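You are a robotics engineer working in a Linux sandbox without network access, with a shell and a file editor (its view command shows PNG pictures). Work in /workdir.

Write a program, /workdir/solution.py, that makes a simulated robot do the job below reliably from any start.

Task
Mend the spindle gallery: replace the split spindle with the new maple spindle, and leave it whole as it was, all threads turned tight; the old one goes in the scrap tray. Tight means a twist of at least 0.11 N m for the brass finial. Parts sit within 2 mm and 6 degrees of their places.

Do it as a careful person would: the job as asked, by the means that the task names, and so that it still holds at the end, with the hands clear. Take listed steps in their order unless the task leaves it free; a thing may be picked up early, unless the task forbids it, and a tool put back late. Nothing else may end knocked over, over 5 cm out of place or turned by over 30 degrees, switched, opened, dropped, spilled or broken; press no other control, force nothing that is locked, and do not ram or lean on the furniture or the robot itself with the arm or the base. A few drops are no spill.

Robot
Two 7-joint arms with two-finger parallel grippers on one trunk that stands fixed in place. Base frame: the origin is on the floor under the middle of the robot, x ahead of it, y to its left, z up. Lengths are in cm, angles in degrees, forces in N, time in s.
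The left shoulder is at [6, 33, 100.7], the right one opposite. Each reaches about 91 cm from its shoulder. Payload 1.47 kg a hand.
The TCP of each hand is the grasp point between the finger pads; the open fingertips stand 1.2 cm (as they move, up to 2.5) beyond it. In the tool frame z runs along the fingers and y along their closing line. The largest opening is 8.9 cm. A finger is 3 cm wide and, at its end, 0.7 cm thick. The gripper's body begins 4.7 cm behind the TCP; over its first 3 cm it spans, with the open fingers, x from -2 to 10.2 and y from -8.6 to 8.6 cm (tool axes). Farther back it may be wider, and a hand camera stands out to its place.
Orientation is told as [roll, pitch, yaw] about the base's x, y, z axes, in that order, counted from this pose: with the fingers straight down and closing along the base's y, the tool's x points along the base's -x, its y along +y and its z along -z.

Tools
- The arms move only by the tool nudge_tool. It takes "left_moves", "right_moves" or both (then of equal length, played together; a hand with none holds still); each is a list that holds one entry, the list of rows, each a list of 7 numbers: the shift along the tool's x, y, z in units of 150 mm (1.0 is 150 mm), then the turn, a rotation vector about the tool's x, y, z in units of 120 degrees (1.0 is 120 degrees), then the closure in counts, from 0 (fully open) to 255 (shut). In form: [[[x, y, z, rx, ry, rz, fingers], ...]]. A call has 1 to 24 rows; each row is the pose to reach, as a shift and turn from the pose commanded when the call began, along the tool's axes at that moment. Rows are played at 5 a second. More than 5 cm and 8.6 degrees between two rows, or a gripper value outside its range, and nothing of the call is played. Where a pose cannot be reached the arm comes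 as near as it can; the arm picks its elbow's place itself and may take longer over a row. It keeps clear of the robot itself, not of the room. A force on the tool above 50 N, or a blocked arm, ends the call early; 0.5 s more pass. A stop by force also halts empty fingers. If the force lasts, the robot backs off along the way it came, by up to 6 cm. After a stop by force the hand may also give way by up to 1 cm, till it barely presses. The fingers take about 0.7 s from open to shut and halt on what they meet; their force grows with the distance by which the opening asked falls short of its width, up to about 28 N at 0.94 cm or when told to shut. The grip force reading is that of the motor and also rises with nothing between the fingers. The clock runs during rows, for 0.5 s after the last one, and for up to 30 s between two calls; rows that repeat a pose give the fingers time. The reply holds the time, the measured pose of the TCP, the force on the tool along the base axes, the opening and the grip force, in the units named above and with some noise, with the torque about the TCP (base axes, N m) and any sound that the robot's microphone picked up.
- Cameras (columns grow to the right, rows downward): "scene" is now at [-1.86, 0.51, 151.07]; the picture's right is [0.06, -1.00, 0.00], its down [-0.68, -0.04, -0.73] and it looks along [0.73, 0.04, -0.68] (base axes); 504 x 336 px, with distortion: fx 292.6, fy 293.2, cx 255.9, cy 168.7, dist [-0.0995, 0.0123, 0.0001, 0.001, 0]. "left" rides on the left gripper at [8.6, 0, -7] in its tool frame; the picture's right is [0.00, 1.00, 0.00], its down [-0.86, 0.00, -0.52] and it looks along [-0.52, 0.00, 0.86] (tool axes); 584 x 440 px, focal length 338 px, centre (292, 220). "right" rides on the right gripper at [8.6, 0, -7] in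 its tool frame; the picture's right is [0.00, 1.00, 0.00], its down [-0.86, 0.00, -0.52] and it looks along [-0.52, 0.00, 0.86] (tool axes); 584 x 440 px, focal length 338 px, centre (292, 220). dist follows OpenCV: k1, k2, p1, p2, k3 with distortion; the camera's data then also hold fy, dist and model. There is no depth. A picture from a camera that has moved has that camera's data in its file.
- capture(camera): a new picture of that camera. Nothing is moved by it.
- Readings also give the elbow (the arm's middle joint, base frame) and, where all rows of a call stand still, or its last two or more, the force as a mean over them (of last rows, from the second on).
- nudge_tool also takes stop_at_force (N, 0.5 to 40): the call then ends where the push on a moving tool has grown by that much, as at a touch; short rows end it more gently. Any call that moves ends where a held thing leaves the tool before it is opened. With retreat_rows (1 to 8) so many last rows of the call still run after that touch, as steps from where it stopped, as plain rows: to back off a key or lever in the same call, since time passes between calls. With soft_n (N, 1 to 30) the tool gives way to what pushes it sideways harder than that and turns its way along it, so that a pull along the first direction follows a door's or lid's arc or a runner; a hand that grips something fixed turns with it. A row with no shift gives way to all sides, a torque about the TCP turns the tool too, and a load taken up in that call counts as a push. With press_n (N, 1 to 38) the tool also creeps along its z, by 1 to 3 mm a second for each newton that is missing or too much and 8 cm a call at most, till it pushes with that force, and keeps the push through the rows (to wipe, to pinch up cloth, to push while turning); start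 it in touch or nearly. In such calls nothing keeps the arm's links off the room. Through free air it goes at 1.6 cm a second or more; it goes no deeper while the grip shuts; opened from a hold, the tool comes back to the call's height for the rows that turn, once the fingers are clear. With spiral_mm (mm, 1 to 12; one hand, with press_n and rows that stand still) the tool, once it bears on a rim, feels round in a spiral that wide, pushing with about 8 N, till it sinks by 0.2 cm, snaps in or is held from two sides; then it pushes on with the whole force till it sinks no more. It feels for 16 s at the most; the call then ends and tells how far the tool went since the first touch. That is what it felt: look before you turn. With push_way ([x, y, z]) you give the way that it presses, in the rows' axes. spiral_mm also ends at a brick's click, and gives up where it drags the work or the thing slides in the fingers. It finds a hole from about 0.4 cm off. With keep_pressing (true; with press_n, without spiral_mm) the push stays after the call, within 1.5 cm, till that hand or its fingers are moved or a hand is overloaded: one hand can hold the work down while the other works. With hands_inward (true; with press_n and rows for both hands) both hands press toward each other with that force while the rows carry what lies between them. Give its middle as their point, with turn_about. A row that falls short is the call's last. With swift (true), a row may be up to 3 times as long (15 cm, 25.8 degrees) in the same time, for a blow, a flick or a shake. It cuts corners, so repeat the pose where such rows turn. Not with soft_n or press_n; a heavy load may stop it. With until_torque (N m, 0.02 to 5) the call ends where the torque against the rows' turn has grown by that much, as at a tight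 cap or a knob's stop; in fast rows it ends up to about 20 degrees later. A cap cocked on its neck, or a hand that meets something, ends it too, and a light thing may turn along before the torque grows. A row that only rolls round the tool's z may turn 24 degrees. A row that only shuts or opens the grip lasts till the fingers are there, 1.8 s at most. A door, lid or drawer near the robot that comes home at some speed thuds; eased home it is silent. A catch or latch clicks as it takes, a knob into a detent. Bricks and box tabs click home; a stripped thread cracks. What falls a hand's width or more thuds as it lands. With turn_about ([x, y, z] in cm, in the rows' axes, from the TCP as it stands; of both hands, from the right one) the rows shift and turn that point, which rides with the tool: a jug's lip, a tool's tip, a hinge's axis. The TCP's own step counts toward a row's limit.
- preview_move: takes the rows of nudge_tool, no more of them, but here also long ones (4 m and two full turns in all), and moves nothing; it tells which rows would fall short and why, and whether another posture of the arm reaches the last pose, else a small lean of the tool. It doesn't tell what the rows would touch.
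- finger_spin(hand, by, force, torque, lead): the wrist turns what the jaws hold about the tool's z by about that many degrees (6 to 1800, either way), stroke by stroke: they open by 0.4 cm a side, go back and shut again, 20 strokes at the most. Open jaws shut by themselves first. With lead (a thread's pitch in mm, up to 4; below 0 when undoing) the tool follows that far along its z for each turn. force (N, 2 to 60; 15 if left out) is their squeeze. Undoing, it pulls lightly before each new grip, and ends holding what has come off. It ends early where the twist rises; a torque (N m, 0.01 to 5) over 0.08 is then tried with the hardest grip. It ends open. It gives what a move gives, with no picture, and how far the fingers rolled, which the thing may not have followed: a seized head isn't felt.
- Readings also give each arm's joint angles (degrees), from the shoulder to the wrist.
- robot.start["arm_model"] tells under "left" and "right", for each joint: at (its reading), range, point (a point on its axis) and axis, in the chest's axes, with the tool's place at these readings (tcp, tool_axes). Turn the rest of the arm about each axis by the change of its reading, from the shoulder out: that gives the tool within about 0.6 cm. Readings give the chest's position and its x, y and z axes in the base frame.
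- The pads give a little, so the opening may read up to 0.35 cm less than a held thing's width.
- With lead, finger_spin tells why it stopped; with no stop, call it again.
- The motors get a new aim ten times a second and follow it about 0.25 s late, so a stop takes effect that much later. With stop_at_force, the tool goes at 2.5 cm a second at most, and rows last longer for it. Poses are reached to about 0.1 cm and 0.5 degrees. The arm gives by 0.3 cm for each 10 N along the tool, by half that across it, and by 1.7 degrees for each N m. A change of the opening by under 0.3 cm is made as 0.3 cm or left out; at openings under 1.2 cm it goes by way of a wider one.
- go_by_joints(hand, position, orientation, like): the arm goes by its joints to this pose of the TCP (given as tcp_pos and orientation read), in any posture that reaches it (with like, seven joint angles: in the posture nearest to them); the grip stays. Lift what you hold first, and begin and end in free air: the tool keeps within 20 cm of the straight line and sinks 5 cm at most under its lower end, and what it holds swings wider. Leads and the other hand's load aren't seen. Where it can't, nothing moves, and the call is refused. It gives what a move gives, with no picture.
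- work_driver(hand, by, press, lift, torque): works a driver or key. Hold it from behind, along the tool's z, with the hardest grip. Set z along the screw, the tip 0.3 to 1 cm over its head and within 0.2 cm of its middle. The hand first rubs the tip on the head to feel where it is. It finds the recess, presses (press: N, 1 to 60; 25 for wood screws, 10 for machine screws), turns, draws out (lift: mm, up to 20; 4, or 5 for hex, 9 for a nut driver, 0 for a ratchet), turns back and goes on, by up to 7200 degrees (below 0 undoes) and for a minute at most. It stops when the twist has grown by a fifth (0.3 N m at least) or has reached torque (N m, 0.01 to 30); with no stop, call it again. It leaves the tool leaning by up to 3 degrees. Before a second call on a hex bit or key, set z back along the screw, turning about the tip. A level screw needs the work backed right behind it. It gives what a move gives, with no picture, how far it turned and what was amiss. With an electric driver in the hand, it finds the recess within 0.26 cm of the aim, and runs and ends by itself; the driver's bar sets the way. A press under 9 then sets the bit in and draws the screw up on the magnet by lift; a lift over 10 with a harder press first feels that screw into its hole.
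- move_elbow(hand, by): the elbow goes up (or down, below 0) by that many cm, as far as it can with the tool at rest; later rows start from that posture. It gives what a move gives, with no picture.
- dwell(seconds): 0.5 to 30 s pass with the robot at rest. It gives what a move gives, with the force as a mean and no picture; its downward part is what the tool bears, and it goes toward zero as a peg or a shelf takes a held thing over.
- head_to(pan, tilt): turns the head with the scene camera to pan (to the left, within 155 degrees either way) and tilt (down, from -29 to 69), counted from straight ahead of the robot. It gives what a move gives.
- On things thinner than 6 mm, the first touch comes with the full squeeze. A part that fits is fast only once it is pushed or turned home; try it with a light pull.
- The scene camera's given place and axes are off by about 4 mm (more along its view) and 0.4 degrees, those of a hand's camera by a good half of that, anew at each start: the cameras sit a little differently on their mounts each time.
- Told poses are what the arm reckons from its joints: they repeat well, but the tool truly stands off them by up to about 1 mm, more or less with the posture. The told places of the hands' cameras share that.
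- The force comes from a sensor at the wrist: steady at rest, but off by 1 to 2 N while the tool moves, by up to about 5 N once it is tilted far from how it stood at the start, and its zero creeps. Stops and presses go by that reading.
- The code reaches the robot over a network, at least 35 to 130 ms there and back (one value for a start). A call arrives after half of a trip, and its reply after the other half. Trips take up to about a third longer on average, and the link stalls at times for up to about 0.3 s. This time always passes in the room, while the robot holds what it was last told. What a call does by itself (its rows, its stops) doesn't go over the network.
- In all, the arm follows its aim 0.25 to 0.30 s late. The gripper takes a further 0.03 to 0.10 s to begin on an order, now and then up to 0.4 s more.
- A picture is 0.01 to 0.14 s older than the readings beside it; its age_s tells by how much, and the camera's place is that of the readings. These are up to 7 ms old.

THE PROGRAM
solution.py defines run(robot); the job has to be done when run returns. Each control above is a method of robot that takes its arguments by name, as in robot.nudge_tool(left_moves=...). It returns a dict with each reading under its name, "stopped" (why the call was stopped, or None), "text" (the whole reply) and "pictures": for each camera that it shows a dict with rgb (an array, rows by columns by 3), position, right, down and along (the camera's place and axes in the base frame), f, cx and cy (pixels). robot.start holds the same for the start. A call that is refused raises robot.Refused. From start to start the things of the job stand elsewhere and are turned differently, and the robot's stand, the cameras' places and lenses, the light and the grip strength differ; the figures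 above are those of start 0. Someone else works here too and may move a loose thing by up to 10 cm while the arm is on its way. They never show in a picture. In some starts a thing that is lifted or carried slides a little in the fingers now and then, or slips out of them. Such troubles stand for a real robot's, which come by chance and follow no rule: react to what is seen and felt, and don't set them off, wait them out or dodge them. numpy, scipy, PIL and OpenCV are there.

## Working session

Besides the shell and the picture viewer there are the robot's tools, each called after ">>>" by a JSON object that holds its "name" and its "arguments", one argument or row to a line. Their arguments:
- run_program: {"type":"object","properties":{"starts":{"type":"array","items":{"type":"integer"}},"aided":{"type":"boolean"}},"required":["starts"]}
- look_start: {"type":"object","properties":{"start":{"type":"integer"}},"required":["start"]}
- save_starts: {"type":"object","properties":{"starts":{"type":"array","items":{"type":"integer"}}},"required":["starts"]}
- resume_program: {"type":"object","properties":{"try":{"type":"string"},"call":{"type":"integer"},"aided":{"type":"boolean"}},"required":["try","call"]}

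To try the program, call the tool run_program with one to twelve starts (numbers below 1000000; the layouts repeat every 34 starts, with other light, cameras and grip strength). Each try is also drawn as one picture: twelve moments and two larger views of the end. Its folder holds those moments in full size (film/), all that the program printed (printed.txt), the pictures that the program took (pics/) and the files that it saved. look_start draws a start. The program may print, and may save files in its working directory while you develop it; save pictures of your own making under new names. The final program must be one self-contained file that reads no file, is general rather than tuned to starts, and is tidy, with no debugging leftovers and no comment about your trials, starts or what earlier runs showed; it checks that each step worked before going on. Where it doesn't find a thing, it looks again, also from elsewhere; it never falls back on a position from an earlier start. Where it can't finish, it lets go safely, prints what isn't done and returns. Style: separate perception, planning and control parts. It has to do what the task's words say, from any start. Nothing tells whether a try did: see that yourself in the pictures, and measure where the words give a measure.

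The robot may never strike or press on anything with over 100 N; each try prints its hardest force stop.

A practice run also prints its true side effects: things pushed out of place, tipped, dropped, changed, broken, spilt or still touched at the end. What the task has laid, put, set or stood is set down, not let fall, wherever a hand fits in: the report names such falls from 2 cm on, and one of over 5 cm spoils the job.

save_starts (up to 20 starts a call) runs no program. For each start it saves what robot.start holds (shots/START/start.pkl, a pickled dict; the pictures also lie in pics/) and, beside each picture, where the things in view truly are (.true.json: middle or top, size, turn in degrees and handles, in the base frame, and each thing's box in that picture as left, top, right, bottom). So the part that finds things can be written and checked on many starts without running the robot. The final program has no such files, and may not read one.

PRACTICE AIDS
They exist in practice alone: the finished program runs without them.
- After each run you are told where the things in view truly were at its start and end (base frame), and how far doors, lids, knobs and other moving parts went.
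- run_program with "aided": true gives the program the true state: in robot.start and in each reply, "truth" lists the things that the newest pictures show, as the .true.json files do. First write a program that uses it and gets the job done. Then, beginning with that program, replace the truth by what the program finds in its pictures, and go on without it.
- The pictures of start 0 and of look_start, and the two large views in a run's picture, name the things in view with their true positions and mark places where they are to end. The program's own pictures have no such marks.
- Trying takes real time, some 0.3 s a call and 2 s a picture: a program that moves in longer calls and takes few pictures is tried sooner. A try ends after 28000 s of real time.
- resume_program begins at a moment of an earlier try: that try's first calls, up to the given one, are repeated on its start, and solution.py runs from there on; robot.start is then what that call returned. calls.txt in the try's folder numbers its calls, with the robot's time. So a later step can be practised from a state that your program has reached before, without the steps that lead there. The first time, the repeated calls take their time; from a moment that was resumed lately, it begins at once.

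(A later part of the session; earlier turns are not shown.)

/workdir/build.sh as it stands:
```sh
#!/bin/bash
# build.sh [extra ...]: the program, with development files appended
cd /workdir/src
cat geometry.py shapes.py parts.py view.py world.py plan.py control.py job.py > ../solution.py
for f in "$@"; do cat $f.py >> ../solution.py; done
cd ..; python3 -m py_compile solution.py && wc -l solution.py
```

```bash
cd /workdir && cat src/control.py
```

```text
# --------------------------------------------------------------------------------------
# Control
# --------------------------------------------------------------------------------------

SHUT, WIDEST, MAX_ROWS = 255, 8.6, 24
HOME_JOINTS = [-18.0, 15.0, 0.0, 100.0, 0.0, 65.0, 0.0]


class Hand:
    """One arm with its gripper. `pose` is the pose that it was last sent to."""

    def __init__(self, robot, side):
        self.robot, self.side, self.reply, self.closure = robot, side, robot.start, 0
        self.take_measured_pose()

    def read(self, name):
        return np.array(self.reply[f"{self.side}_{name}"], float)

    @property
    def width(self):
        return float(self.read("width"))

    @property
    def tool(self):
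        """The fingers as they are measured to stand."""
        R = Rotation.from_euler("xyz", self.read("orientation"), degrees=True).as_matrix() @ FINGERS_DOWN
        return fingers(round(self.width, 1)).at(self.read("tcp_pos"), R)

    def take_measured_pose(self):
        tool = self.origin = self.tool
        middle = free_yaw(self.side, tool.p)
        self.pose = Pose(tool.p, middle + wrap(bearing(tool.R[:, 1]) - 90 - middle),
                         np.degrees(np.arctan2(tool.R[2, 0], -tool.R[2, 2])))

    def moves(self, poses):
        """`poses` as the rows of a call."""
        rows, before = [], np.zeros(3)
        for pose in poses:
            angles = Rotation.from_matrix(self.origin.R.T @ pose.R).as_rotvec(degrees=True)
            before = min(angles, angles - 360 * unit(angles), key=lambda way: np.linalg.norm(way - before))
            rows.append([*((pose.p - self.origin.p) @ self.origin.R / 15).tolist(), *(before / 120).tolist(),
                         self.closure])
        return {f"{self.side}_moves": [rows]}

    def can_follow(self, way):
        poses = [pose for one, other in zip([self.pose, *way], way) for pose in one.steps(other, 15, 30)]
        poses = poses[::-1][::len(poses) // MAX_ROWS + 1][::-1]
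        return "fall short" not in self.robot.preview_move(**self.moves(poses))["text"]

    def play(self, poses, **options):
        """Go through `poses`, one a row. False where the twist that `until_torque` asks for ends it."""
        for first in range(0, len(poses), MAX_ROWS):
            rows = poses[first:first + MAX_ROWS]
            self.reply = self.robot.nudge_tool(**self.moves(rows), **options)
            self.pose = self.origin = rows[-1]
            if self.reply["stopped"]:
                self.take_measured_pose()
                if "until_torque" in options and "torque" in self.reply["stopped"]:
                    return False
                raise Mishap(self.reply["stopped"].split(";")[0])
        return True

    def line(self, goal, step=3.0, **options):
        """Go straight to `goal`, gently at both ends, and check that the tool has come there."""
        poses = self.pose.steps(goal, step, 7.5)
        if len(poses) > 2:
            poses = [self.pose.toward(poses[0], 0.4), *poses[:-1], poses[-2].toward(goal, 0.7), goal]
        self.play(poses, **options)
        if np.linalg.norm(self.tool.p - goal.p) > 0.7 or np.abs(self.tool.R - goal.R).max() > 0.06:
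            self.take_measured_pose()
            raise Mishap("the arm fell short")

    def settle(self, goal, **options):
        """Go to `goal` in free air, and take out what the arm reads itself to be off."""
        self.line(goal, **options)
        for _ in range(4):
            if (np.abs(self.tool.p - goal.p) < [0.055, 0.055, 0.1]).all() and np.abs(self.tool.R - goal.R).max() < 0.005:
                break
            self.origin = self.tool
            self.play([goal])

    def unfold(self, goal):
        """Go to `goal` by the joints, into the posture with the elbow up."""
        angles = Rotation.from_matrix(goal.R @ FINGERS_DOWN).as_euler("xyz", degrees=True)
        self.reply = self.robot.go_by_joints(hand=self.side, position=goal.p.tolist(),
                                             orientation=angles.tolist(), like=HOME_JOINTS)
        self.wrench()
        self.take_measured_pose()

    def open(self, width):
        closure = int(np.clip(round((WIDEST - width) * 30.4), 0, SHUT))
        if closure != self.closure:
            self.closure = closure
            self.play([self.pose])

    def shut(self):
        self.closure = SHUT
        self.play([self.pose])

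    def wrench(self):
        """The force and the torque on the tool at rest, in one row."""
        self.reply = self.robot.dwell(seconds=0.5)
        return np.r_[self.read("mean force"), self.read("wrist_torque")]

    def creep(self, by, limit, zero, step=0.1):
        """Step up or down. False where the force against that grows beyond `limit`."""
        for pose in self.pose.steps(self.pose.raised(by), step, 1):
            self.play([pose])
            against = -np.sign(by)
            if against * (self.read("ft_force")[2] - zero[2]) > limit and against * (self.wrench() - zero)[2] > limit:
                return False
        return True

    def feel_down(self, by, limit):
        """Step down, giving way to what pushes sideways, till the load is borne or caught at one end."""
        zero, start, borne = self.wrench(), self.pose, 0
        force, torque = np.zeros((2, 3))
        while self.pose.p[2] > start.p[2] - by and borne < 4:
            step, twist = np.zeros(3), 0.0
            if np.hypot(*force[:2]) > 0.6 and np.hypot(*(self.pose.p - start.p)[:2]) < 0.3:
                step = 0.05 * unit(force * [1, 1, 0])
            if abs(torque[2]) > 0.15 and abs(self.pose.yaw - start.yaw) < 1.5:
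                twist = np.copysign(0.3, torque[2])
            if force[2] > limit or abs(torque @ self.pose.R[:, 1]) > 0.15:
                borne += 1
                if not step.any() and not twist:
                    break
            else:
                step[2] = -0.1
            self.play([self.pose.shifted(step).swung(self.pose.p, twist)])
            force, torque = np.split(self.wrench() - zero, 2)


class Arms:
    """Both hands with the cameras. One hand is at work at a time; `hold` is how its `load` lies in it."""

    def __init__(self, robot):
        self.robot = robot
        self.hands = {side: Hand(robot, side) for side in SHOULDERS}
        self.cameras = {name: Camera() for name in ("scene", *SHOULDERS)}
        self.hand = self.hands["left"]
        self.world = self.load = self.hold = self.first_hold = None

    def use(self, side):
        if side != self.hand.side:
            self.travel(home(self.hand.side))
            self.hand = self.hands[side]
            self.world.move_base(self.cameras[side].base or self.world.base)
        return self.hand

    def travel(self, goal):
        """Bring the hand and its load to `goal` by the lowest free way; the last descent stops at a touch."""
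        hand = self.hand
        for way in routes(self.world, hand.side, hand.pose, goal, hand.width, self.hold):
            if hand.can_follow(way):
                break
        else:
            raise Blocked("no free way for the hand")
        for pose in way:
            if np.linalg.norm(pose.p - hand.pose.p) > 0.01 or not np.allclose(pose.R, hand.pose.R, atol=0.001):
                low = pose.p[2] < min(hand.pose.p[2] - 1, self.world.bench + FINIAL_SEAT)
                hand.line(pose, 2.0 if self.load else 3.0, **({"stop_at_force": 6} if low else {}))

    def look(self):
        side = self.hand.side
        return View(self.robot.capture(camera=side)["pictures"][side], self.cameras[side], self.hand.tool)

    def look_at(self, spot, side=None):
        """A view of `spot` from above, by the hand at work unless that is empty and too far away."""
        side = side or self.hand.side
        if not self.load and np.linalg.norm((spot - SHOULDERS[side])[:2]) > 80:
            side = nearest_first(spot)[0]
        self.use(side)
        self.travel(lookout(side, spot))
        if not self.load:
            self.hand.open(WIDEST)
        return self.look()

    def look_from_head(self, direction=None):
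        if direction:
            self.robot.head_to(pan=direction[0], tilt=direction[1])
        return View(self.robot.capture(camera="scene")["pictures"]["scene"], self.cameras["scene"])

    def holding(self):
        return self.load is not None and self.hand.width > 0.3

    def take_over(self, part, hold):
        self.load, self.hold, self.first_hold, part.state = part, hold, hold, "held"

    def pinch(self, part, hold):
        """Shut the fingers on `part` and check them by their opening."""
        self.hand.shut()
        self.take_over(part, hold)
        if not -0.45 < self.hand.width - thickness(hold) < 0.3:
            self.let_go(max(self.hand.width, thickness(hold)) + 1.0, "lost")
            raise Mishap(f"the fingers did not close on the {part.name}")

    def check_hold(self):
        """See how the load lies in the fingers now. Gives the view."""
        view = self.look()
        if not self.holding():
            raise Mishap(f"the {self.load.name} is not in the fingers")
        seen = see_hold(view, self.world, self.load, self.hand.tool, [self.first_hold, self.hold])
        if seen:
            self.hold = pinched(seen.riding(self.hand.pose), self.load.kind, self.hand.pose).at(seen.p)
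        return view

    def lower(self):
        """Lower the hand till the load or the fingers touch down."""
        hand = self.hand
        if hand.creep(self.world.bench - 0.6 - hand.tool.cloud()[:, 2].min(), 1.5, hand.wrench(), 0.15):
            raise Mishap("nothing bears it there")

    def let_go(self, opening, state):
        """Open the fingers and take the hand up from the part."""
        hand, part = self.hand, self.load
        part.body, part.state = self.hold.riding(hand.tool), state
        self.load = self.hold = None
        hand.open(opening)
        hand.line(within_reach(hand.side, hand.pose.raised(rise_over(part.body, hand.pose))), 1.5)

    def recover(self):
        """After a mishap, bring the hand into free air. What it cannot lift freely, it lets go."""
        hand = self.hand
        zero = hand.wrench()
        if self.holding() and hand.creep(self.load.kind.sink + 0.5, 3, zero, 0.3):
            return
        if self.load:
            self.let_go(hand.width + 1.0, "lost")
        else:
            if hand.closure == SHUT:
                hand.open(hand.width + 1.0)
            hand.line(within_reach(hand.side, hand.pose.raised(5)), stop_at_force=10)
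```

```bash
cd /workdir && cat src/job.py
```

```text
# --------------------------------------------------------------------------------------
# The job
# --------------------------------------------------------------------------------------

TRIES = 14
TIGHT = 0.12            # the twist that a finial has to stand, a little over what is asked
THREAD_ANGLE = 360 * THREAD / PITCH
SEARCH_OFFSETS = [np.zeros(3), np.zeros(3)] + [turn("z", 135 * k) @ [0.13 + 0.01 * k, 0, 0] for k in range(8)]


class Job(Arms):

    def steps(self):
        return [("find the gallery, the new spindle and the tray", self.survey),
                ("take off the finials and the rail", self.take_apart),
                ("lay the split spindle in the tray", self.scrap),
                ("set in the new spindle", self.fill_row),
                ("put the rail back", self.cap),
                ("screw both finials on tight", self.fasten),
                ("check the whole", self.inspect)]

    # Finding things

    def survey(self):
        for hand in self.hands.values():
            hand.unfold(home(hand.side))
        world = self.world = World(self.spot_gallery())
        views = self.study("left", world.finials[1])
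        views += [self.look_at(world.base.point((*world.rail.parking, 0))), *self.study("right", world.finials[0])]
        spots = [(0, 16), (-26, 10), (26, 10), (0, -4), (-26, -4), (26, -4)]
        while not take_stock(views, world):
            if not spots:
                raise Trouble("the tray, the new spindle or the split one is not to be seen")
            views.append(self.look_at(world.base.point((*spots.pop(0), 0))))

    def spot_gallery(self):
        """The gallery's base as the head sees it, or failing that a hand."""
        def views():
            for direction in (None, (0, 45), (25, 45), (-25, 45)):
                yield self.look_from_head(direction)
            for side, hand in self.hands.items():
                self.hand = hand
                hand.line(lookout(side, np.array([52, SHOULDERS[side][1] / 3, BENCH_HEIGHT + 8])))
                view = self.look()
                hand.line(home(side))
                yield view

        for view in views():
            base = find_gallery([view], (62, 0), (32, 55), range(0, 180, 6))
            if base:
                return base
        raise Trouble("the gallery is not to be seen")

    def study(self, side, finial):
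        """Look at one end of the gallery with one hand, and learn how its camera sits. Gives the views."""
        world, overviews = self.world, []
        for y in (9, 4, 14):
            overviews.append(self.look_at(world.base.point((finial.seat.p[0], y, 0)), side))
            yaws = bearing(world.base.R[:, 0]) + np.arange(-4, 5, 2)
            world.move_base(find_gallery(overviews[-1:], world.base.p, (20, 25), yaws) or world.base)
            views, above = list(overviews), finial.body.p + UP * 5.8
            for angle in (90, 0, -90):
                self.travel(within_reach(side, Pose(above, free_yaw(side, above) + angle)))
                views.append(self.look())
            if calibrate(views, world, self.cameras[side]):
                return views
        raise Trouble(f"the {side} hand's camera does not make out the gallery")

    def find(self, part):
        """Look for a lost part: first about where it was last, then all over the bench."""
        world, views = self.world, []
        x, y, _ = world.base.local(part.body.p)
        for radius, least, spots in ((14, 0.55, [(x - 7, max(y, 8) - 2), (x + 7, max(y, 8) + 6)]),
                                     (24, 0.55, [(x - 10, -2), (x + 10, -2)]),
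                                     (60, 0.5, [(-24, 12), (0, 14), (30, 12), (30, -8), (-24, -8)]),
                                     (14, 0.3, [])):
            views += [self.look_at(world.base.point((*spot, 0))) for spot in spots]
            if any(view.sees(world.tray.cloud(), []).all() for view in views):
                world.tray = find_tray(views, world) or world.tray
            body, mark = seek_part(views, world, part, radius)
            if mark > least:
                part.body, part.state = body, "loose"
                return
        raise Trouble(f"the {part.name} is not to be found")

    def sight(self, part, views):
        """Check that a part is about where it should be, and note just where, unless it is hidden."""
        if not in_sight(views, self.world, part):
            return
        body, mark = match_part(views, self.world, part, part.body, 0.4)
        if mark < 0.35:
            part.state = "lost"
            raise Mishap(f"the {part.name} is not where it was")
        if part.state == "loose":
            part.body = body

    def sight_tray(self, view):
        """Look for the tray anew if it does not show under the load."""
        world, before = self.world, self.world.tray
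        if share([view], before, steel_blue, [self.hold.riding(self.hand.tool)]) < 0.7:
            world.tray = find_tray([self.look_at(before.p)], world) or before
            if np.linalg.norm(world.tray.p - before.p) > 1:
                raise Mishap("the tray has been moved")

    # Moving parts

    def bring(self, part, goal_for):
        """Bring a part to its goal, whatever has to be found, set down or taken anew on the way."""
        failed, grasp, failures = [], None, 0
        for _ in range(TRIES):
            try:
                if part.state == "lost":
                    self.find(part)
                goal, grasp = goal_for(self.world, part), None
                if part.state != "held" and goal.reached():
                    if isinstance(goal, Seat):
                        self.world.seat(part)
                    return
                goals = [goal, *stopovers(self.world, part)]
                if part.kind is FINIALS and part.state != "held" and on_stud(self.world, part):
                    self.unscrew(part)
                elif part.state != "held":
                    grasp = choose_grasp(self.world, goals, self.hand.side, failed)
                    self.take(part, grasp)
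                if self.put(goals if failures < 2 else goals[1:]) is goal and isinstance(goal, Bench):
                    return
                failures = 0
            except Mishap as mishap:
                self.note(part, mishap)
                failures = failures + 1 if self.holding() else 0
                if grasp and not self.load:
                    failed += [grasp] * (2 if isinstance(mishap, Blocked) else 1)
                self.back_off()
        raise Trouble(f"the {part.name} could not be brought to its place")

    def note(self, part, mishap):
        print(f"With the {part.name}: {mishap}. Trying again.")

    def back_off(self):
        for _ in range(3):
            try:
                return self.recover()
            except Mishap:
                continue
        raise Trouble("the hand does not come free")

    def approach(self, part, grasp):
        """Bring the open fingers about a part, looking at it on the way. Gives how it will be held."""
        planned, hand = part.body, self.use(grasp.side)

        def aim():
            if part.state == "seated":
                see_base(self.look(), self.world)
            else:
                self.sight(part, [self.look()])
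            return following(grasp.pose, part.kind, planned, part.body)

        hand.open(grasp.opening)
        self.travel(grasp.pose.raised(rise_over(part.body, grasp.pose)))
        pose = aim()
        hand.line(pose.at_height(hand.pose.p[2]))
        try:
            hand.settle(pose, stop_at_force=5)
        except Mishap:
            part.state = "lost"
            raise
        if part.state == "loose":
            hand.settle(aim())
        return pinched(planned, part.kind, grasp.pose)

    def take(self, part, grasp):
        hold = self.approach(part, grasp)
        zero = self.hand.wrench()
        self.pinch(part, hold)
        if not self.hand.creep(part.kind.sink + 0.1, 3, zero, 0.25):
            raise Mishap("it sticks")
        self.hand.line(self.hand.pose.raised(HEADROOM - 0.1), 1.0)

    def put(self, goals):
        """Bring the load to the first of `goals` that it can come to as it is held. Gives that goal."""
        self.check_hold()
        room = Room(self.world)
        for goal in goals + last_resorts(self.world, self.load, self.hold):
            placement = goal.placement(room, self.hand.side, self.hold)
            if placement:
                (self.insert if isinstance(goal, Seat) else self.set_down)(goal, *placement)
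                return goal
        raise Trouble(f"there is no place for the {self.load.name}")

    def hover(self, target, grasp, height):
        """Bring the load to `height` over `target`. Gives the pose in which it would be there."""
        pose = pose_for(self.hold, self.load.kind, target, grasp.pose.yaw)
        if abs(pose.lean - grasp.pose.lean) > 10:
            raise Mishap("it has turned in the fingers")
        self.travel(pose.raised(height))
        return pose

    def set_down(self, goal, target, grasp):
        hand, part = self.hand, self.load
        self.hover(target, grasp, HEADROOM + 0.5)
        view = self.check_hold()
        if isinstance(goal, Tray):
            self.sight_tray(view)
        self.hover(target, grasp, HEADROOM)
        self.lower()
        if part.kind is SPINDLES:       # it may fall flat and roll
            self.let_go(grasp.opening, "lost")
        else:
            self.let_go(grasp.opening, "loose")
            part.body = part.body.at(part.body.p + UP * (self.world.bench - part.body.cloud()[:, 2].min()))
            self.sight(part, [self.look()])

    def insert(self, goal, target, grasp):
        """Feel the load into its seat, a little to another side each time that it does not go in."""
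        hand, part, world = self.hand, self.load, self.world
        for offset in SEARCH_OFFSETS:
            if part.kind is SPINDLES:       # it stands out better against the bench than against the gallery
                self.travel(in_front(world, grasp.pose.raised(goal.sink + HEADROOM)))
                self.check_hold()
            self.hover(target, grasp, goal.sink + HEADROOM)
            view = self.look() if part.kind is SPINDLES else self.check_hold()
            see_base(view, world, [self.hold.riding(hand.tool)])
            seat = max(goal.targets, key=lambda seat: (seat.R * target.R).sum())
            pose = pose_for(self.hold, part.kind, seat, grasp.pose.yaw).shifted(offset)
            hand.settle(pose.raised(goal.sink + 0.8))
            zero = hand.wrench()
            hand.feel_down(goal.sink + 1.3, 2.5)
            above = hand.pose.p[2] - pose.p[2]
            if part.kind is FINIALS and above < goal.sink + 0.2 and self.thread_takes(zero):
                return self.screw_down(part, goal.turning)
            if part.kind is not FINIALS and above < 0.3:
                self.let_go(grasp.opening, "seated")
                world.seat(part)
                return self.sight(part, [self.look()])
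            if not hand.creep(goal.sink + 0.3 - above + 0.5, 3, zero, 0.3):
                raise Mishap("it sticks")
        raise Mishap("it does not go in")

    # Turning finials

    def regrip(self, turning, angle, height):
        """Open the fingers, swing them round the finial to `angle` and shut them again."""
        hand = self.hand
        hand.open(3.7)
        now = hand.pose.yaw - turning.pose.yaw
        if not np.allclose(hand.pose.p, turning.at(now, height).p, atol=0.12):
            hand.line(turning.at(now, height))
        hand.play(turning.arc(now, angle, height, height))
        hand.shut()
        if abs(hand.width - thickness(FINIAL)) > 0.3:
            raise Mishap("the fingers did not close on it")

    def unscrew(self, finial):
        """Turn a finial off its stud; a light pull tells when it is free."""
        turning = plan_turning(self.world, finial)
        height = float(np.clip(finial.body.p[2] - turning.centre[2], 0, THREAD))
        turned = 0 if finial.state == "seated" else THREAD_ANGLE
        finial.body = finial.body.at(turning.centre + UP * height, np.eye(3))
        hold = self.approach(finial, Grasp(turning.side, turning.at(0, height), 4.3))
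        hand, half = self.hand, turning.span / 2
        turning = turning.about(finial.body.p)
        finial.state, finial.tight = "lost", False
        zero = hand.wrench()
        for _ in range(int((THREAD_ANGLE + 900) / turning.span)):
            self.regrip(turning, -half, height)
            risen = min(height + turning.span * PITCH / 360, THREAD + 0.05)
            hand.play(turning.arc(-half, half, height, risen))
            height, turned = risen, turned + turning.span
            if turned >= THREAD_ANGLE:
                self.take_over(finial, hold)
                if hand.creep(FINIAL_BORE + 0.5, 2.2, zero):
                    return hand.line(hand.pose.raised(HEADROOM - 0.5))
                hand.line(turning.at(half, height))
                self.load, self.hold, finial.state = None, None, "lost"
        raise Trouble(f"the {finial.name} does not come off")

    def thread_takes(self, zero):
        """Give the held finial a first turn on its stud, and try it with a light pull."""
        hand = self.hand
        first = Turning(hand.side, self.hold.riding(hand.pose).p, hand.pose, 90)
        hand.play(first.arc(0, -90, 0, -0.03))
        start = hand.pose
        if hand.creep(0.6, 2.2, zero):
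            return False
        hand.line(start)
        return True

    def screw_down(self, finial, turning):
        """Turn a finial down to the rail, tighten it as hard as the pads can and check the twist."""
        hand, half = self.hand, turning.span / 2
        turning = turning.about(self.hold.riding(hand.pose).p)
        finial.body, finial.state = finial.seat.riding(self.world.base), "lost"
        self.load = self.hold = None
        for turned in np.arange(90, THREAD_ANGLE + 900, turning.span):
            high, low = np.maximum(THREAD - (turned + np.array([0, turning.span])) * PITCH / 360, 0)
            self.regrip(turning, half, high)
            if not hand.play(turning.arc(half, -half, high, low), **({"until_torque": 0.07} if low < 0.12 else {})):
                break
        for count in range(10):
            self.regrip(turning, 45, 0)
            if not hand.play(turning.arc(45, -45, 0, 0, 4), **({"until_torque": TIGHT} if count >= 4 else {})):
                finial.tight = True
                break
        hand.open(4.3)
        hand.line(turning.at(hand.pose.yaw - turning.pose.yaw, 0))
        hand.play(turning.arc(hand.pose.yaw - turning.pose.yaw, 0, 0, 0))
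        hand.line(turning.at(0, 4.4), 1.5)
        self.world.seat(finial)
        self.sight(finial, [self.look()])
        if not finial.tight:
            raise Mishap("it does not come tight")

    # Checks

    def check(self, parts, views):
        """Mark those of `parts` as lost that do not show in their places."""
        for part in parts:
            try:
                self.sight(part, views)
            except Mishap as mishap:
                self.note(part, mishap)

    def take_apart(self):
        for part in (*self.world.finials, self.world.rail):
            self.bring(part, parking)

    def scrap(self):
        self.bring(self.world.split, Tray)

    def fill_row(self):
        """Set in the new spindle, and any other that is no longer in its socket."""
        world = self.world
        self.bring(world.spare, Seat)
        self.check(world.spindles, [self.look_at(world.base.point((0, 11, 0)))])
        for spindle in world.spindles:
            self.bring(spindle, Seat)

    def cap(self):
        self.bring(self.world.rail, Seat)

    def fasten(self):
        for finial in self.world.finials[::-1]:
            self.bring(finial, Seat)

    def inspect(self):
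        world = self.world
        views = [self.look_at(world.base.point((x, 12, 0))) for x in STUDS]
        self.check(world.parts, views)
        self.bring(world.split, Tray)
        for part in world.parts:
            if part.state == "lost":
                self.find(part)
                if not Seat(world, part).reached():
                    raise Trouble(f"the {part.name} is not in its place")

    def stand_down(self):
        """Set down what is still held, and take the hands clear."""
        try:
            if self.load:
                self.back_off()
            if self.load:
                self.put(stopovers(self.world, self.load))
        except (Trouble, Mishap, self.robot.Refused):
            if self.load:
                self.lower()
                self.let_go(self.hand.width + 1.0, "lost")
        if self.world:
            self.travel(home(self.hand.side))


def run(robot):
    job = Job(robot)
    steps = job.steps()
    try:
        while steps:
            steps[0][1]()
            steps.pop(0)
    except (Trouble, Mishap, robot.Refused) as trouble:
        print(f"Stopped: {trouble}. Not done: {'; '.join(name for name, _ in steps)}.")
    else:
        print("The gallery is mended, its finials are tight and the split spindle lies in the tray.")
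    try:
        job.stand_down()
    except (Trouble, Mishap, robot.Refused) as trouble:
        print(f"The hand could not be taken back: {trouble}.")
```

```bash
cd /workdir && ./build.sh && grep -c "truth" solution.py; cat an.py; cat src/log.py src/inject.py src/loop.py
```

```text
1774 solution.py
0
"""an.py RUNPREFIX : short account of the traces"""
import sys,glob,re,numpy as np
for d in sorted(glob.glob('runs/%s*'%sys.argv[1])):
    try: L=open(d+'/trace.txt').read().split('\n')
    except OSError: continue
    print('==',d[5:],L[-2]); ins=0
    for l in L:
        m=re.search(r'err \[(.*?)\]',l); e=np.abs(np.array(m.group(1).split(),float)) if m else np.zeros(3)
        k=re.search(r'mark ([\d.]+)',l); t=re.search(r'tilt (\d+)/(\d+)',l)
        if 'insert [' in l or 'BRING' in l: ins=0
        if ' seat [' in l: ins+=1
        bad=any(w in l for w in('MISHAP','SOUND','PREVIEW','cal False','takes False','None','DROP')) or ('STOP' in l and 'torque' not in l and 'left the' not in l) or (' seek ' in l and 'split' not in l) \
            or e[:2].max()>0.24 or e[2]>0.35 or (k and float(k.group(1))<0.5) or (t and abs(int(t.group(1))-int(t.group(2)))>3) or (' seat [' in l and ins>1)
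        if bad: print(l[:150])


# ---- development only ----
import pickle, sys, time, traceback
np.set_printoptions(precision=2, suppress=True, linewidth=200)
LOG, TRACE, STATE = [], open('trace.txt', 'w'), {'t': 0, 'n': 0, 'truth': []}
def tr(*a): print('%4d %4.0f' % (STATE['n'], STATE['t']), *a, file=TRACE); TRACE.flush()
class Spy:
    def __init__(s, r): s.r, s.start, s.Refused = r, r.start, r.Refused
    def __getattr__(s, name):
        f = getattr(s.r, name)
        def call(**kw):
            r = f(**kw); STATE['n'] += 1; STATE['t'] = r.get('time_s', STATE['t'])
            STATE['live'] = r.get('truth', [])
            if name == 'capture': STATE['truth'] = r.get('truth', [])
            for l in r['text'].split('\n'):
                if 'sound' in l or 'heard' in l or 'thud' in l or 'crack' in l: tr('SOUND', l)
            if r.get('stopped'): tr('STOP', r['stopped'][:90])
            if name == 'preview_move' and 'short' in r['text']: tr('PREVIEW', r['text'][:150])
            return r
        return call
NAMES = {'rail': 'gallery rail', 'left finial': 'brass finial', 'right finial': 'brass finial', 'new spindle': 'new maple spindle'}
def err(part, body):
    if body is None: return None
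    c = [t for t in STATE['truth'] if t['name'] == NAMES.get(part.name, part.name) and 'centre' in t]
    if not c: return 'at %s' % body.p
    p = body.p + (0.12 * body.R[:, 2] if part.kind is FINIALS else 0)
    t = min(c, key=lambda t: np.linalg.norm(p - t['centre']))
    return 'err %s tilt %.0f/%s' % (p - t['centre'], np.degrees(np.arccos(np.clip(body.R[2, 2], -1, 1))), t['tilt'])
def ps(p): return '%s y%.0f l%.1f' % (p.p, p.yaw, p.lean)
def wrapf(owner, name, after=None, before=None):
    f = owner[name] if isinstance(owner, dict) else getattr(owner, name)
    def g(*a, **k):
        if before: before(*a, **k)
        r = f(*a, **k)
        if after: after(r, *a, **k)
        return r
    owner.__setitem__(name, g) if isinstance(owner, dict) else setattr(owner, name, g)
def pr(b): return None if b is None else (b.p, b.R)
def keep(view, job, *a, **k):
    w = job.world; pic = dict(view.picture); pic['rgb'] = cv2.imencode('.png', pic['rgb'])[1]
    tag = '/'.join(f.name for f in traceback.extract_stack()[-7:-2] if f.name not in ('g', 'call', '<lambda>', '<listcomp>', 'run', 'real_run'))
    cam = 'scene' if 'dist' in pic and np.any(pic['dist']) else job.hand.side
    LOG.append(dict(tag=tag, n=STATE['n'], cam=cam, pic=pic, truth=STATE['truth'], tool=pr(job.hand.tool), width=job.hand.width, hold=pr(job.hold), load=job.load and job.load.name,
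        mount=job.cameras[cam].mount.copy(), cast=job.cameras[cam].cast,
        world=w and dict(base=pr(w.base), tray=pr(w.tray), holder=pr(w.holder), parts=[(p.name, p.state, pr(p.body), p.seat.p) for p in w.parts])))
    tr('  pic', len(LOG) - 1, tag)
G_ = globals()
wrapf(Arms, 'look', keep); wrapf(Arms, 'look_from_head', keep)
wrapf(G_, 'match_part', lambda r, v, w, part, b, s, bias=0: tr('  match', part.name, 'mark %.2f moved' % r[1], r[0].p - b.p, err(part, r[0])) if sys._getframe(2).f_code.co_name == 'sight' else None)
wrapf(G_, 'see_hold', lambda r, v, w, part, tool, hs: tr('  hold', part.name, r and (r.p - hs[-1].p), err(part, (r or hs[-1]).riding(tool))))
wrapf(G_, 'seek_part', lambda r, v, w, part, rad: tr('  seek', part.name, rad, 'mark %.2f' % r[1], w.base.local(r[0].p), err(part, r[0])))
wrapf(G_, 'calibrate', lambda r, v, w, c: tr('  cal', r, c.mount, w.base.p, '%.2f' % bearing(w.base.R[:, 0])))
wrapf(G_, 'see_base', lambda r, v, w, l=(): l and tr('  seat', w.base.p, '%.2f' % bearing(w.base.R[:, 0])))
def fin(r, s, t, a, h):
    c = [x for x in STATE.get('live', []) if x['name'] == 'brass finial']
    if c: STATE.setdefault('fin', []).append('%.2f/%.2f/%.1f' % (s.hand.pose.p[2], s.hand.tool.p[2], min(c, key=lambda x: np.linalg.norm(x['centre'] - t.centre))['centre'][2]))
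wrapf(Job, 'regrip', fin)
wrapf(Job, 'unscrew', lambda r, s, f: tr('  unscrewed', *STATE.pop('fin', [])[::-1][:30:3][::-1]))
wrapf(G_, 'plan_grasp', lambda r, w, goal, *a: tr('grasp', goal.part.name, type(goal).__name__, r and (r.side, ps(r.pose), round(r.opening, 1))))
wrapf(Job, 'bring', before=lambda s, part, goal: tr('BRING', part.name, goal.__name__, part.state))
wrapf(Job, 'set_down', before=lambda s, goal, t, g: tr('set_down', t.p, ps(g.pose)))
wrapf(Job, 'insert', before=lambda s, goal, t, g: tr('insert', t.p, ps(g.pose)))
wrapf(Job, 'thread_takes', lambda r, s, z: tr('  thread takes', r))
wrapf(Job, 'note', before=lambda s, part, m: tr('MISHAP', part.name, m, ps(s.hand.pose), s.hand.width))
wrapf(Arms, 'let_go', before=lambda s, o, st: tr('  let go', s.hold.riding(s.hand.tool).p, st))
_feel = Hand.feel_down
def feel(s, by, limit):
    z0, p0, rows, w = s.wrench(), s.pose, [], s.wrench
    def wr():
        r = w(); rows.append(np.r_[s.pose.p - p0.p, s.pose.yaw - p0.yaw, r - z0]); return r
    s.wrench = wr
    try: _feel(s, by, limit)
    finally: del s.wrench
    for r in rows:
        if np.abs(r[4:7]).max() > 0.8 or np.abs(r[7:]).max() > 0.08 or r is rows[-1]: tr('     ', r)
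Hand.feel_down = feel
real_run = run
def run(robot):
    t = time.process_time()
    try: real_run(Spy(robot))
    finally:
        tr('cpu %.0f' % (time.process_time() - t)); pickle.dump(LOG, open('log.pkl', 'wb'))

# ---- development only: drops at random moments of a carry ----
INJ = dict(left=None, load=None, count=0, job=None, rng=None)
CHANCE, MOST, ONLY = 0.6, 3, ('split spindle', 'new spindle')
_play, _init = Hand.play, Arms.__init__
def init(s, robot):
    _init(s, robot); INJ['job'] = s
    INJ['rng'] = np.random.default_rng(int(robot.start['pictures']['scene']['rgb'].astype(int).sum()))
Arms.__init__ = init
def play(s, poses, **o):
    job, rng = INJ['job'], INJ['rng']
    if job.load is not INJ['load']:
        INJ['load'], INJ['left'] = job.load, None
        if job.load and INJ['count'] < MOST and (ONLY is None or job.load.name in ONLY) and rng.random() < CHANCE: INJ['left'] = rng.uniform(1.5, 48)
    if job.load and INJ['left'] is not None and s.closure == SHUT:
        prev = s.pose
        for k, p in enumerate(poses):
            INJ['left'] -= np.linalg.norm(p.p - prev.p); prev = p
            if INJ['left'] < 0:
                INJ['left'] = None; INJ['count'] += 1
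                k0 = max(k - 2, 0); m = s.moves(poses[k0:k + 1]) if False else None
                if k0: _play(s, poses[:k0], **o)
                rows = poses[k0:k + 2]; m = s.moves(rows); wide = int((WIDEST - s.width - 0.8) * 30.4)
                for r in m[s.side + '_moves'][0][k - k0:]: r[6] = wide
                s.reply = s.robot.nudge_tool(**m); s.take_measured_pose()
                try: _play(s, [s.pose] * 2)
                except Mishap: pass
                tr('DROP', job.load.name, job.world.base.local(job.hold.riding(s.tool).p))
                raise Mishap('dropped')
    return _play(s, poses, **o)
Hand.play = play

# ---- development only: repeated drops over the gallery ----
CHANCE = 0
WHICH = ['finial', 'rail', 'spindle']
def cycle(s):
    w, rng = s.world, INJ['rng']; which = WHICH[int(rng.integers(len(WHICH)))]; print('cycle', which)
    for f in w.finials: s.bring(f, parking)
    if which != 'finial': s.bring(w.rail, parking)
    if which == 'spindle': s.scrap(); s.bring(w.spare, Seat)
    for k in range(7):
        part = {'finial': w.finials[k % 2], 'rail': w.rail, 'spindle': w.spare}[which]; goal = Seat(w, part)
        try:
            s.take(part, choose_grasp(w, [goal], s.hand.side, [])); s.check_hold()
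            target, grasp = goal.placement(Room(w), s.hand.side, s.hold)
            s.hover(target, grasp, goal.sink + HEADROOM); s.hand.play([s.hand.pose])
            INJ['left'] = rng.uniform(0.5, 8); tr('BRING trial', k)
            s.travel(in_front(w, s.hand.pose))
        except Mishap: s.back_off()
        s.bring(part, Seat if which == 'spindle' else parking); tr('RECOVERED')
Job.steps = lambda s: [('survey', s.survey), ('cycle', lambda: cycle(s))]
Job.note = lambda s, part, m: tr('MISHAP', part.name, m, ps(s.hand.pose), s.hand.width)
_find = Job.find
def find2(s, part):
    try: _find(s, part)
    finally:
        c = [t for t in STATE['truth'] if t['name'] == NAMES.get(part.name, part.name) and 'centre' in t]
        tr('TRUE', *[(s.world.base.local(np.array(t['centre'])).round(1), t['tilt'], t['yaw']) for t in c])
Job.find = find2
```

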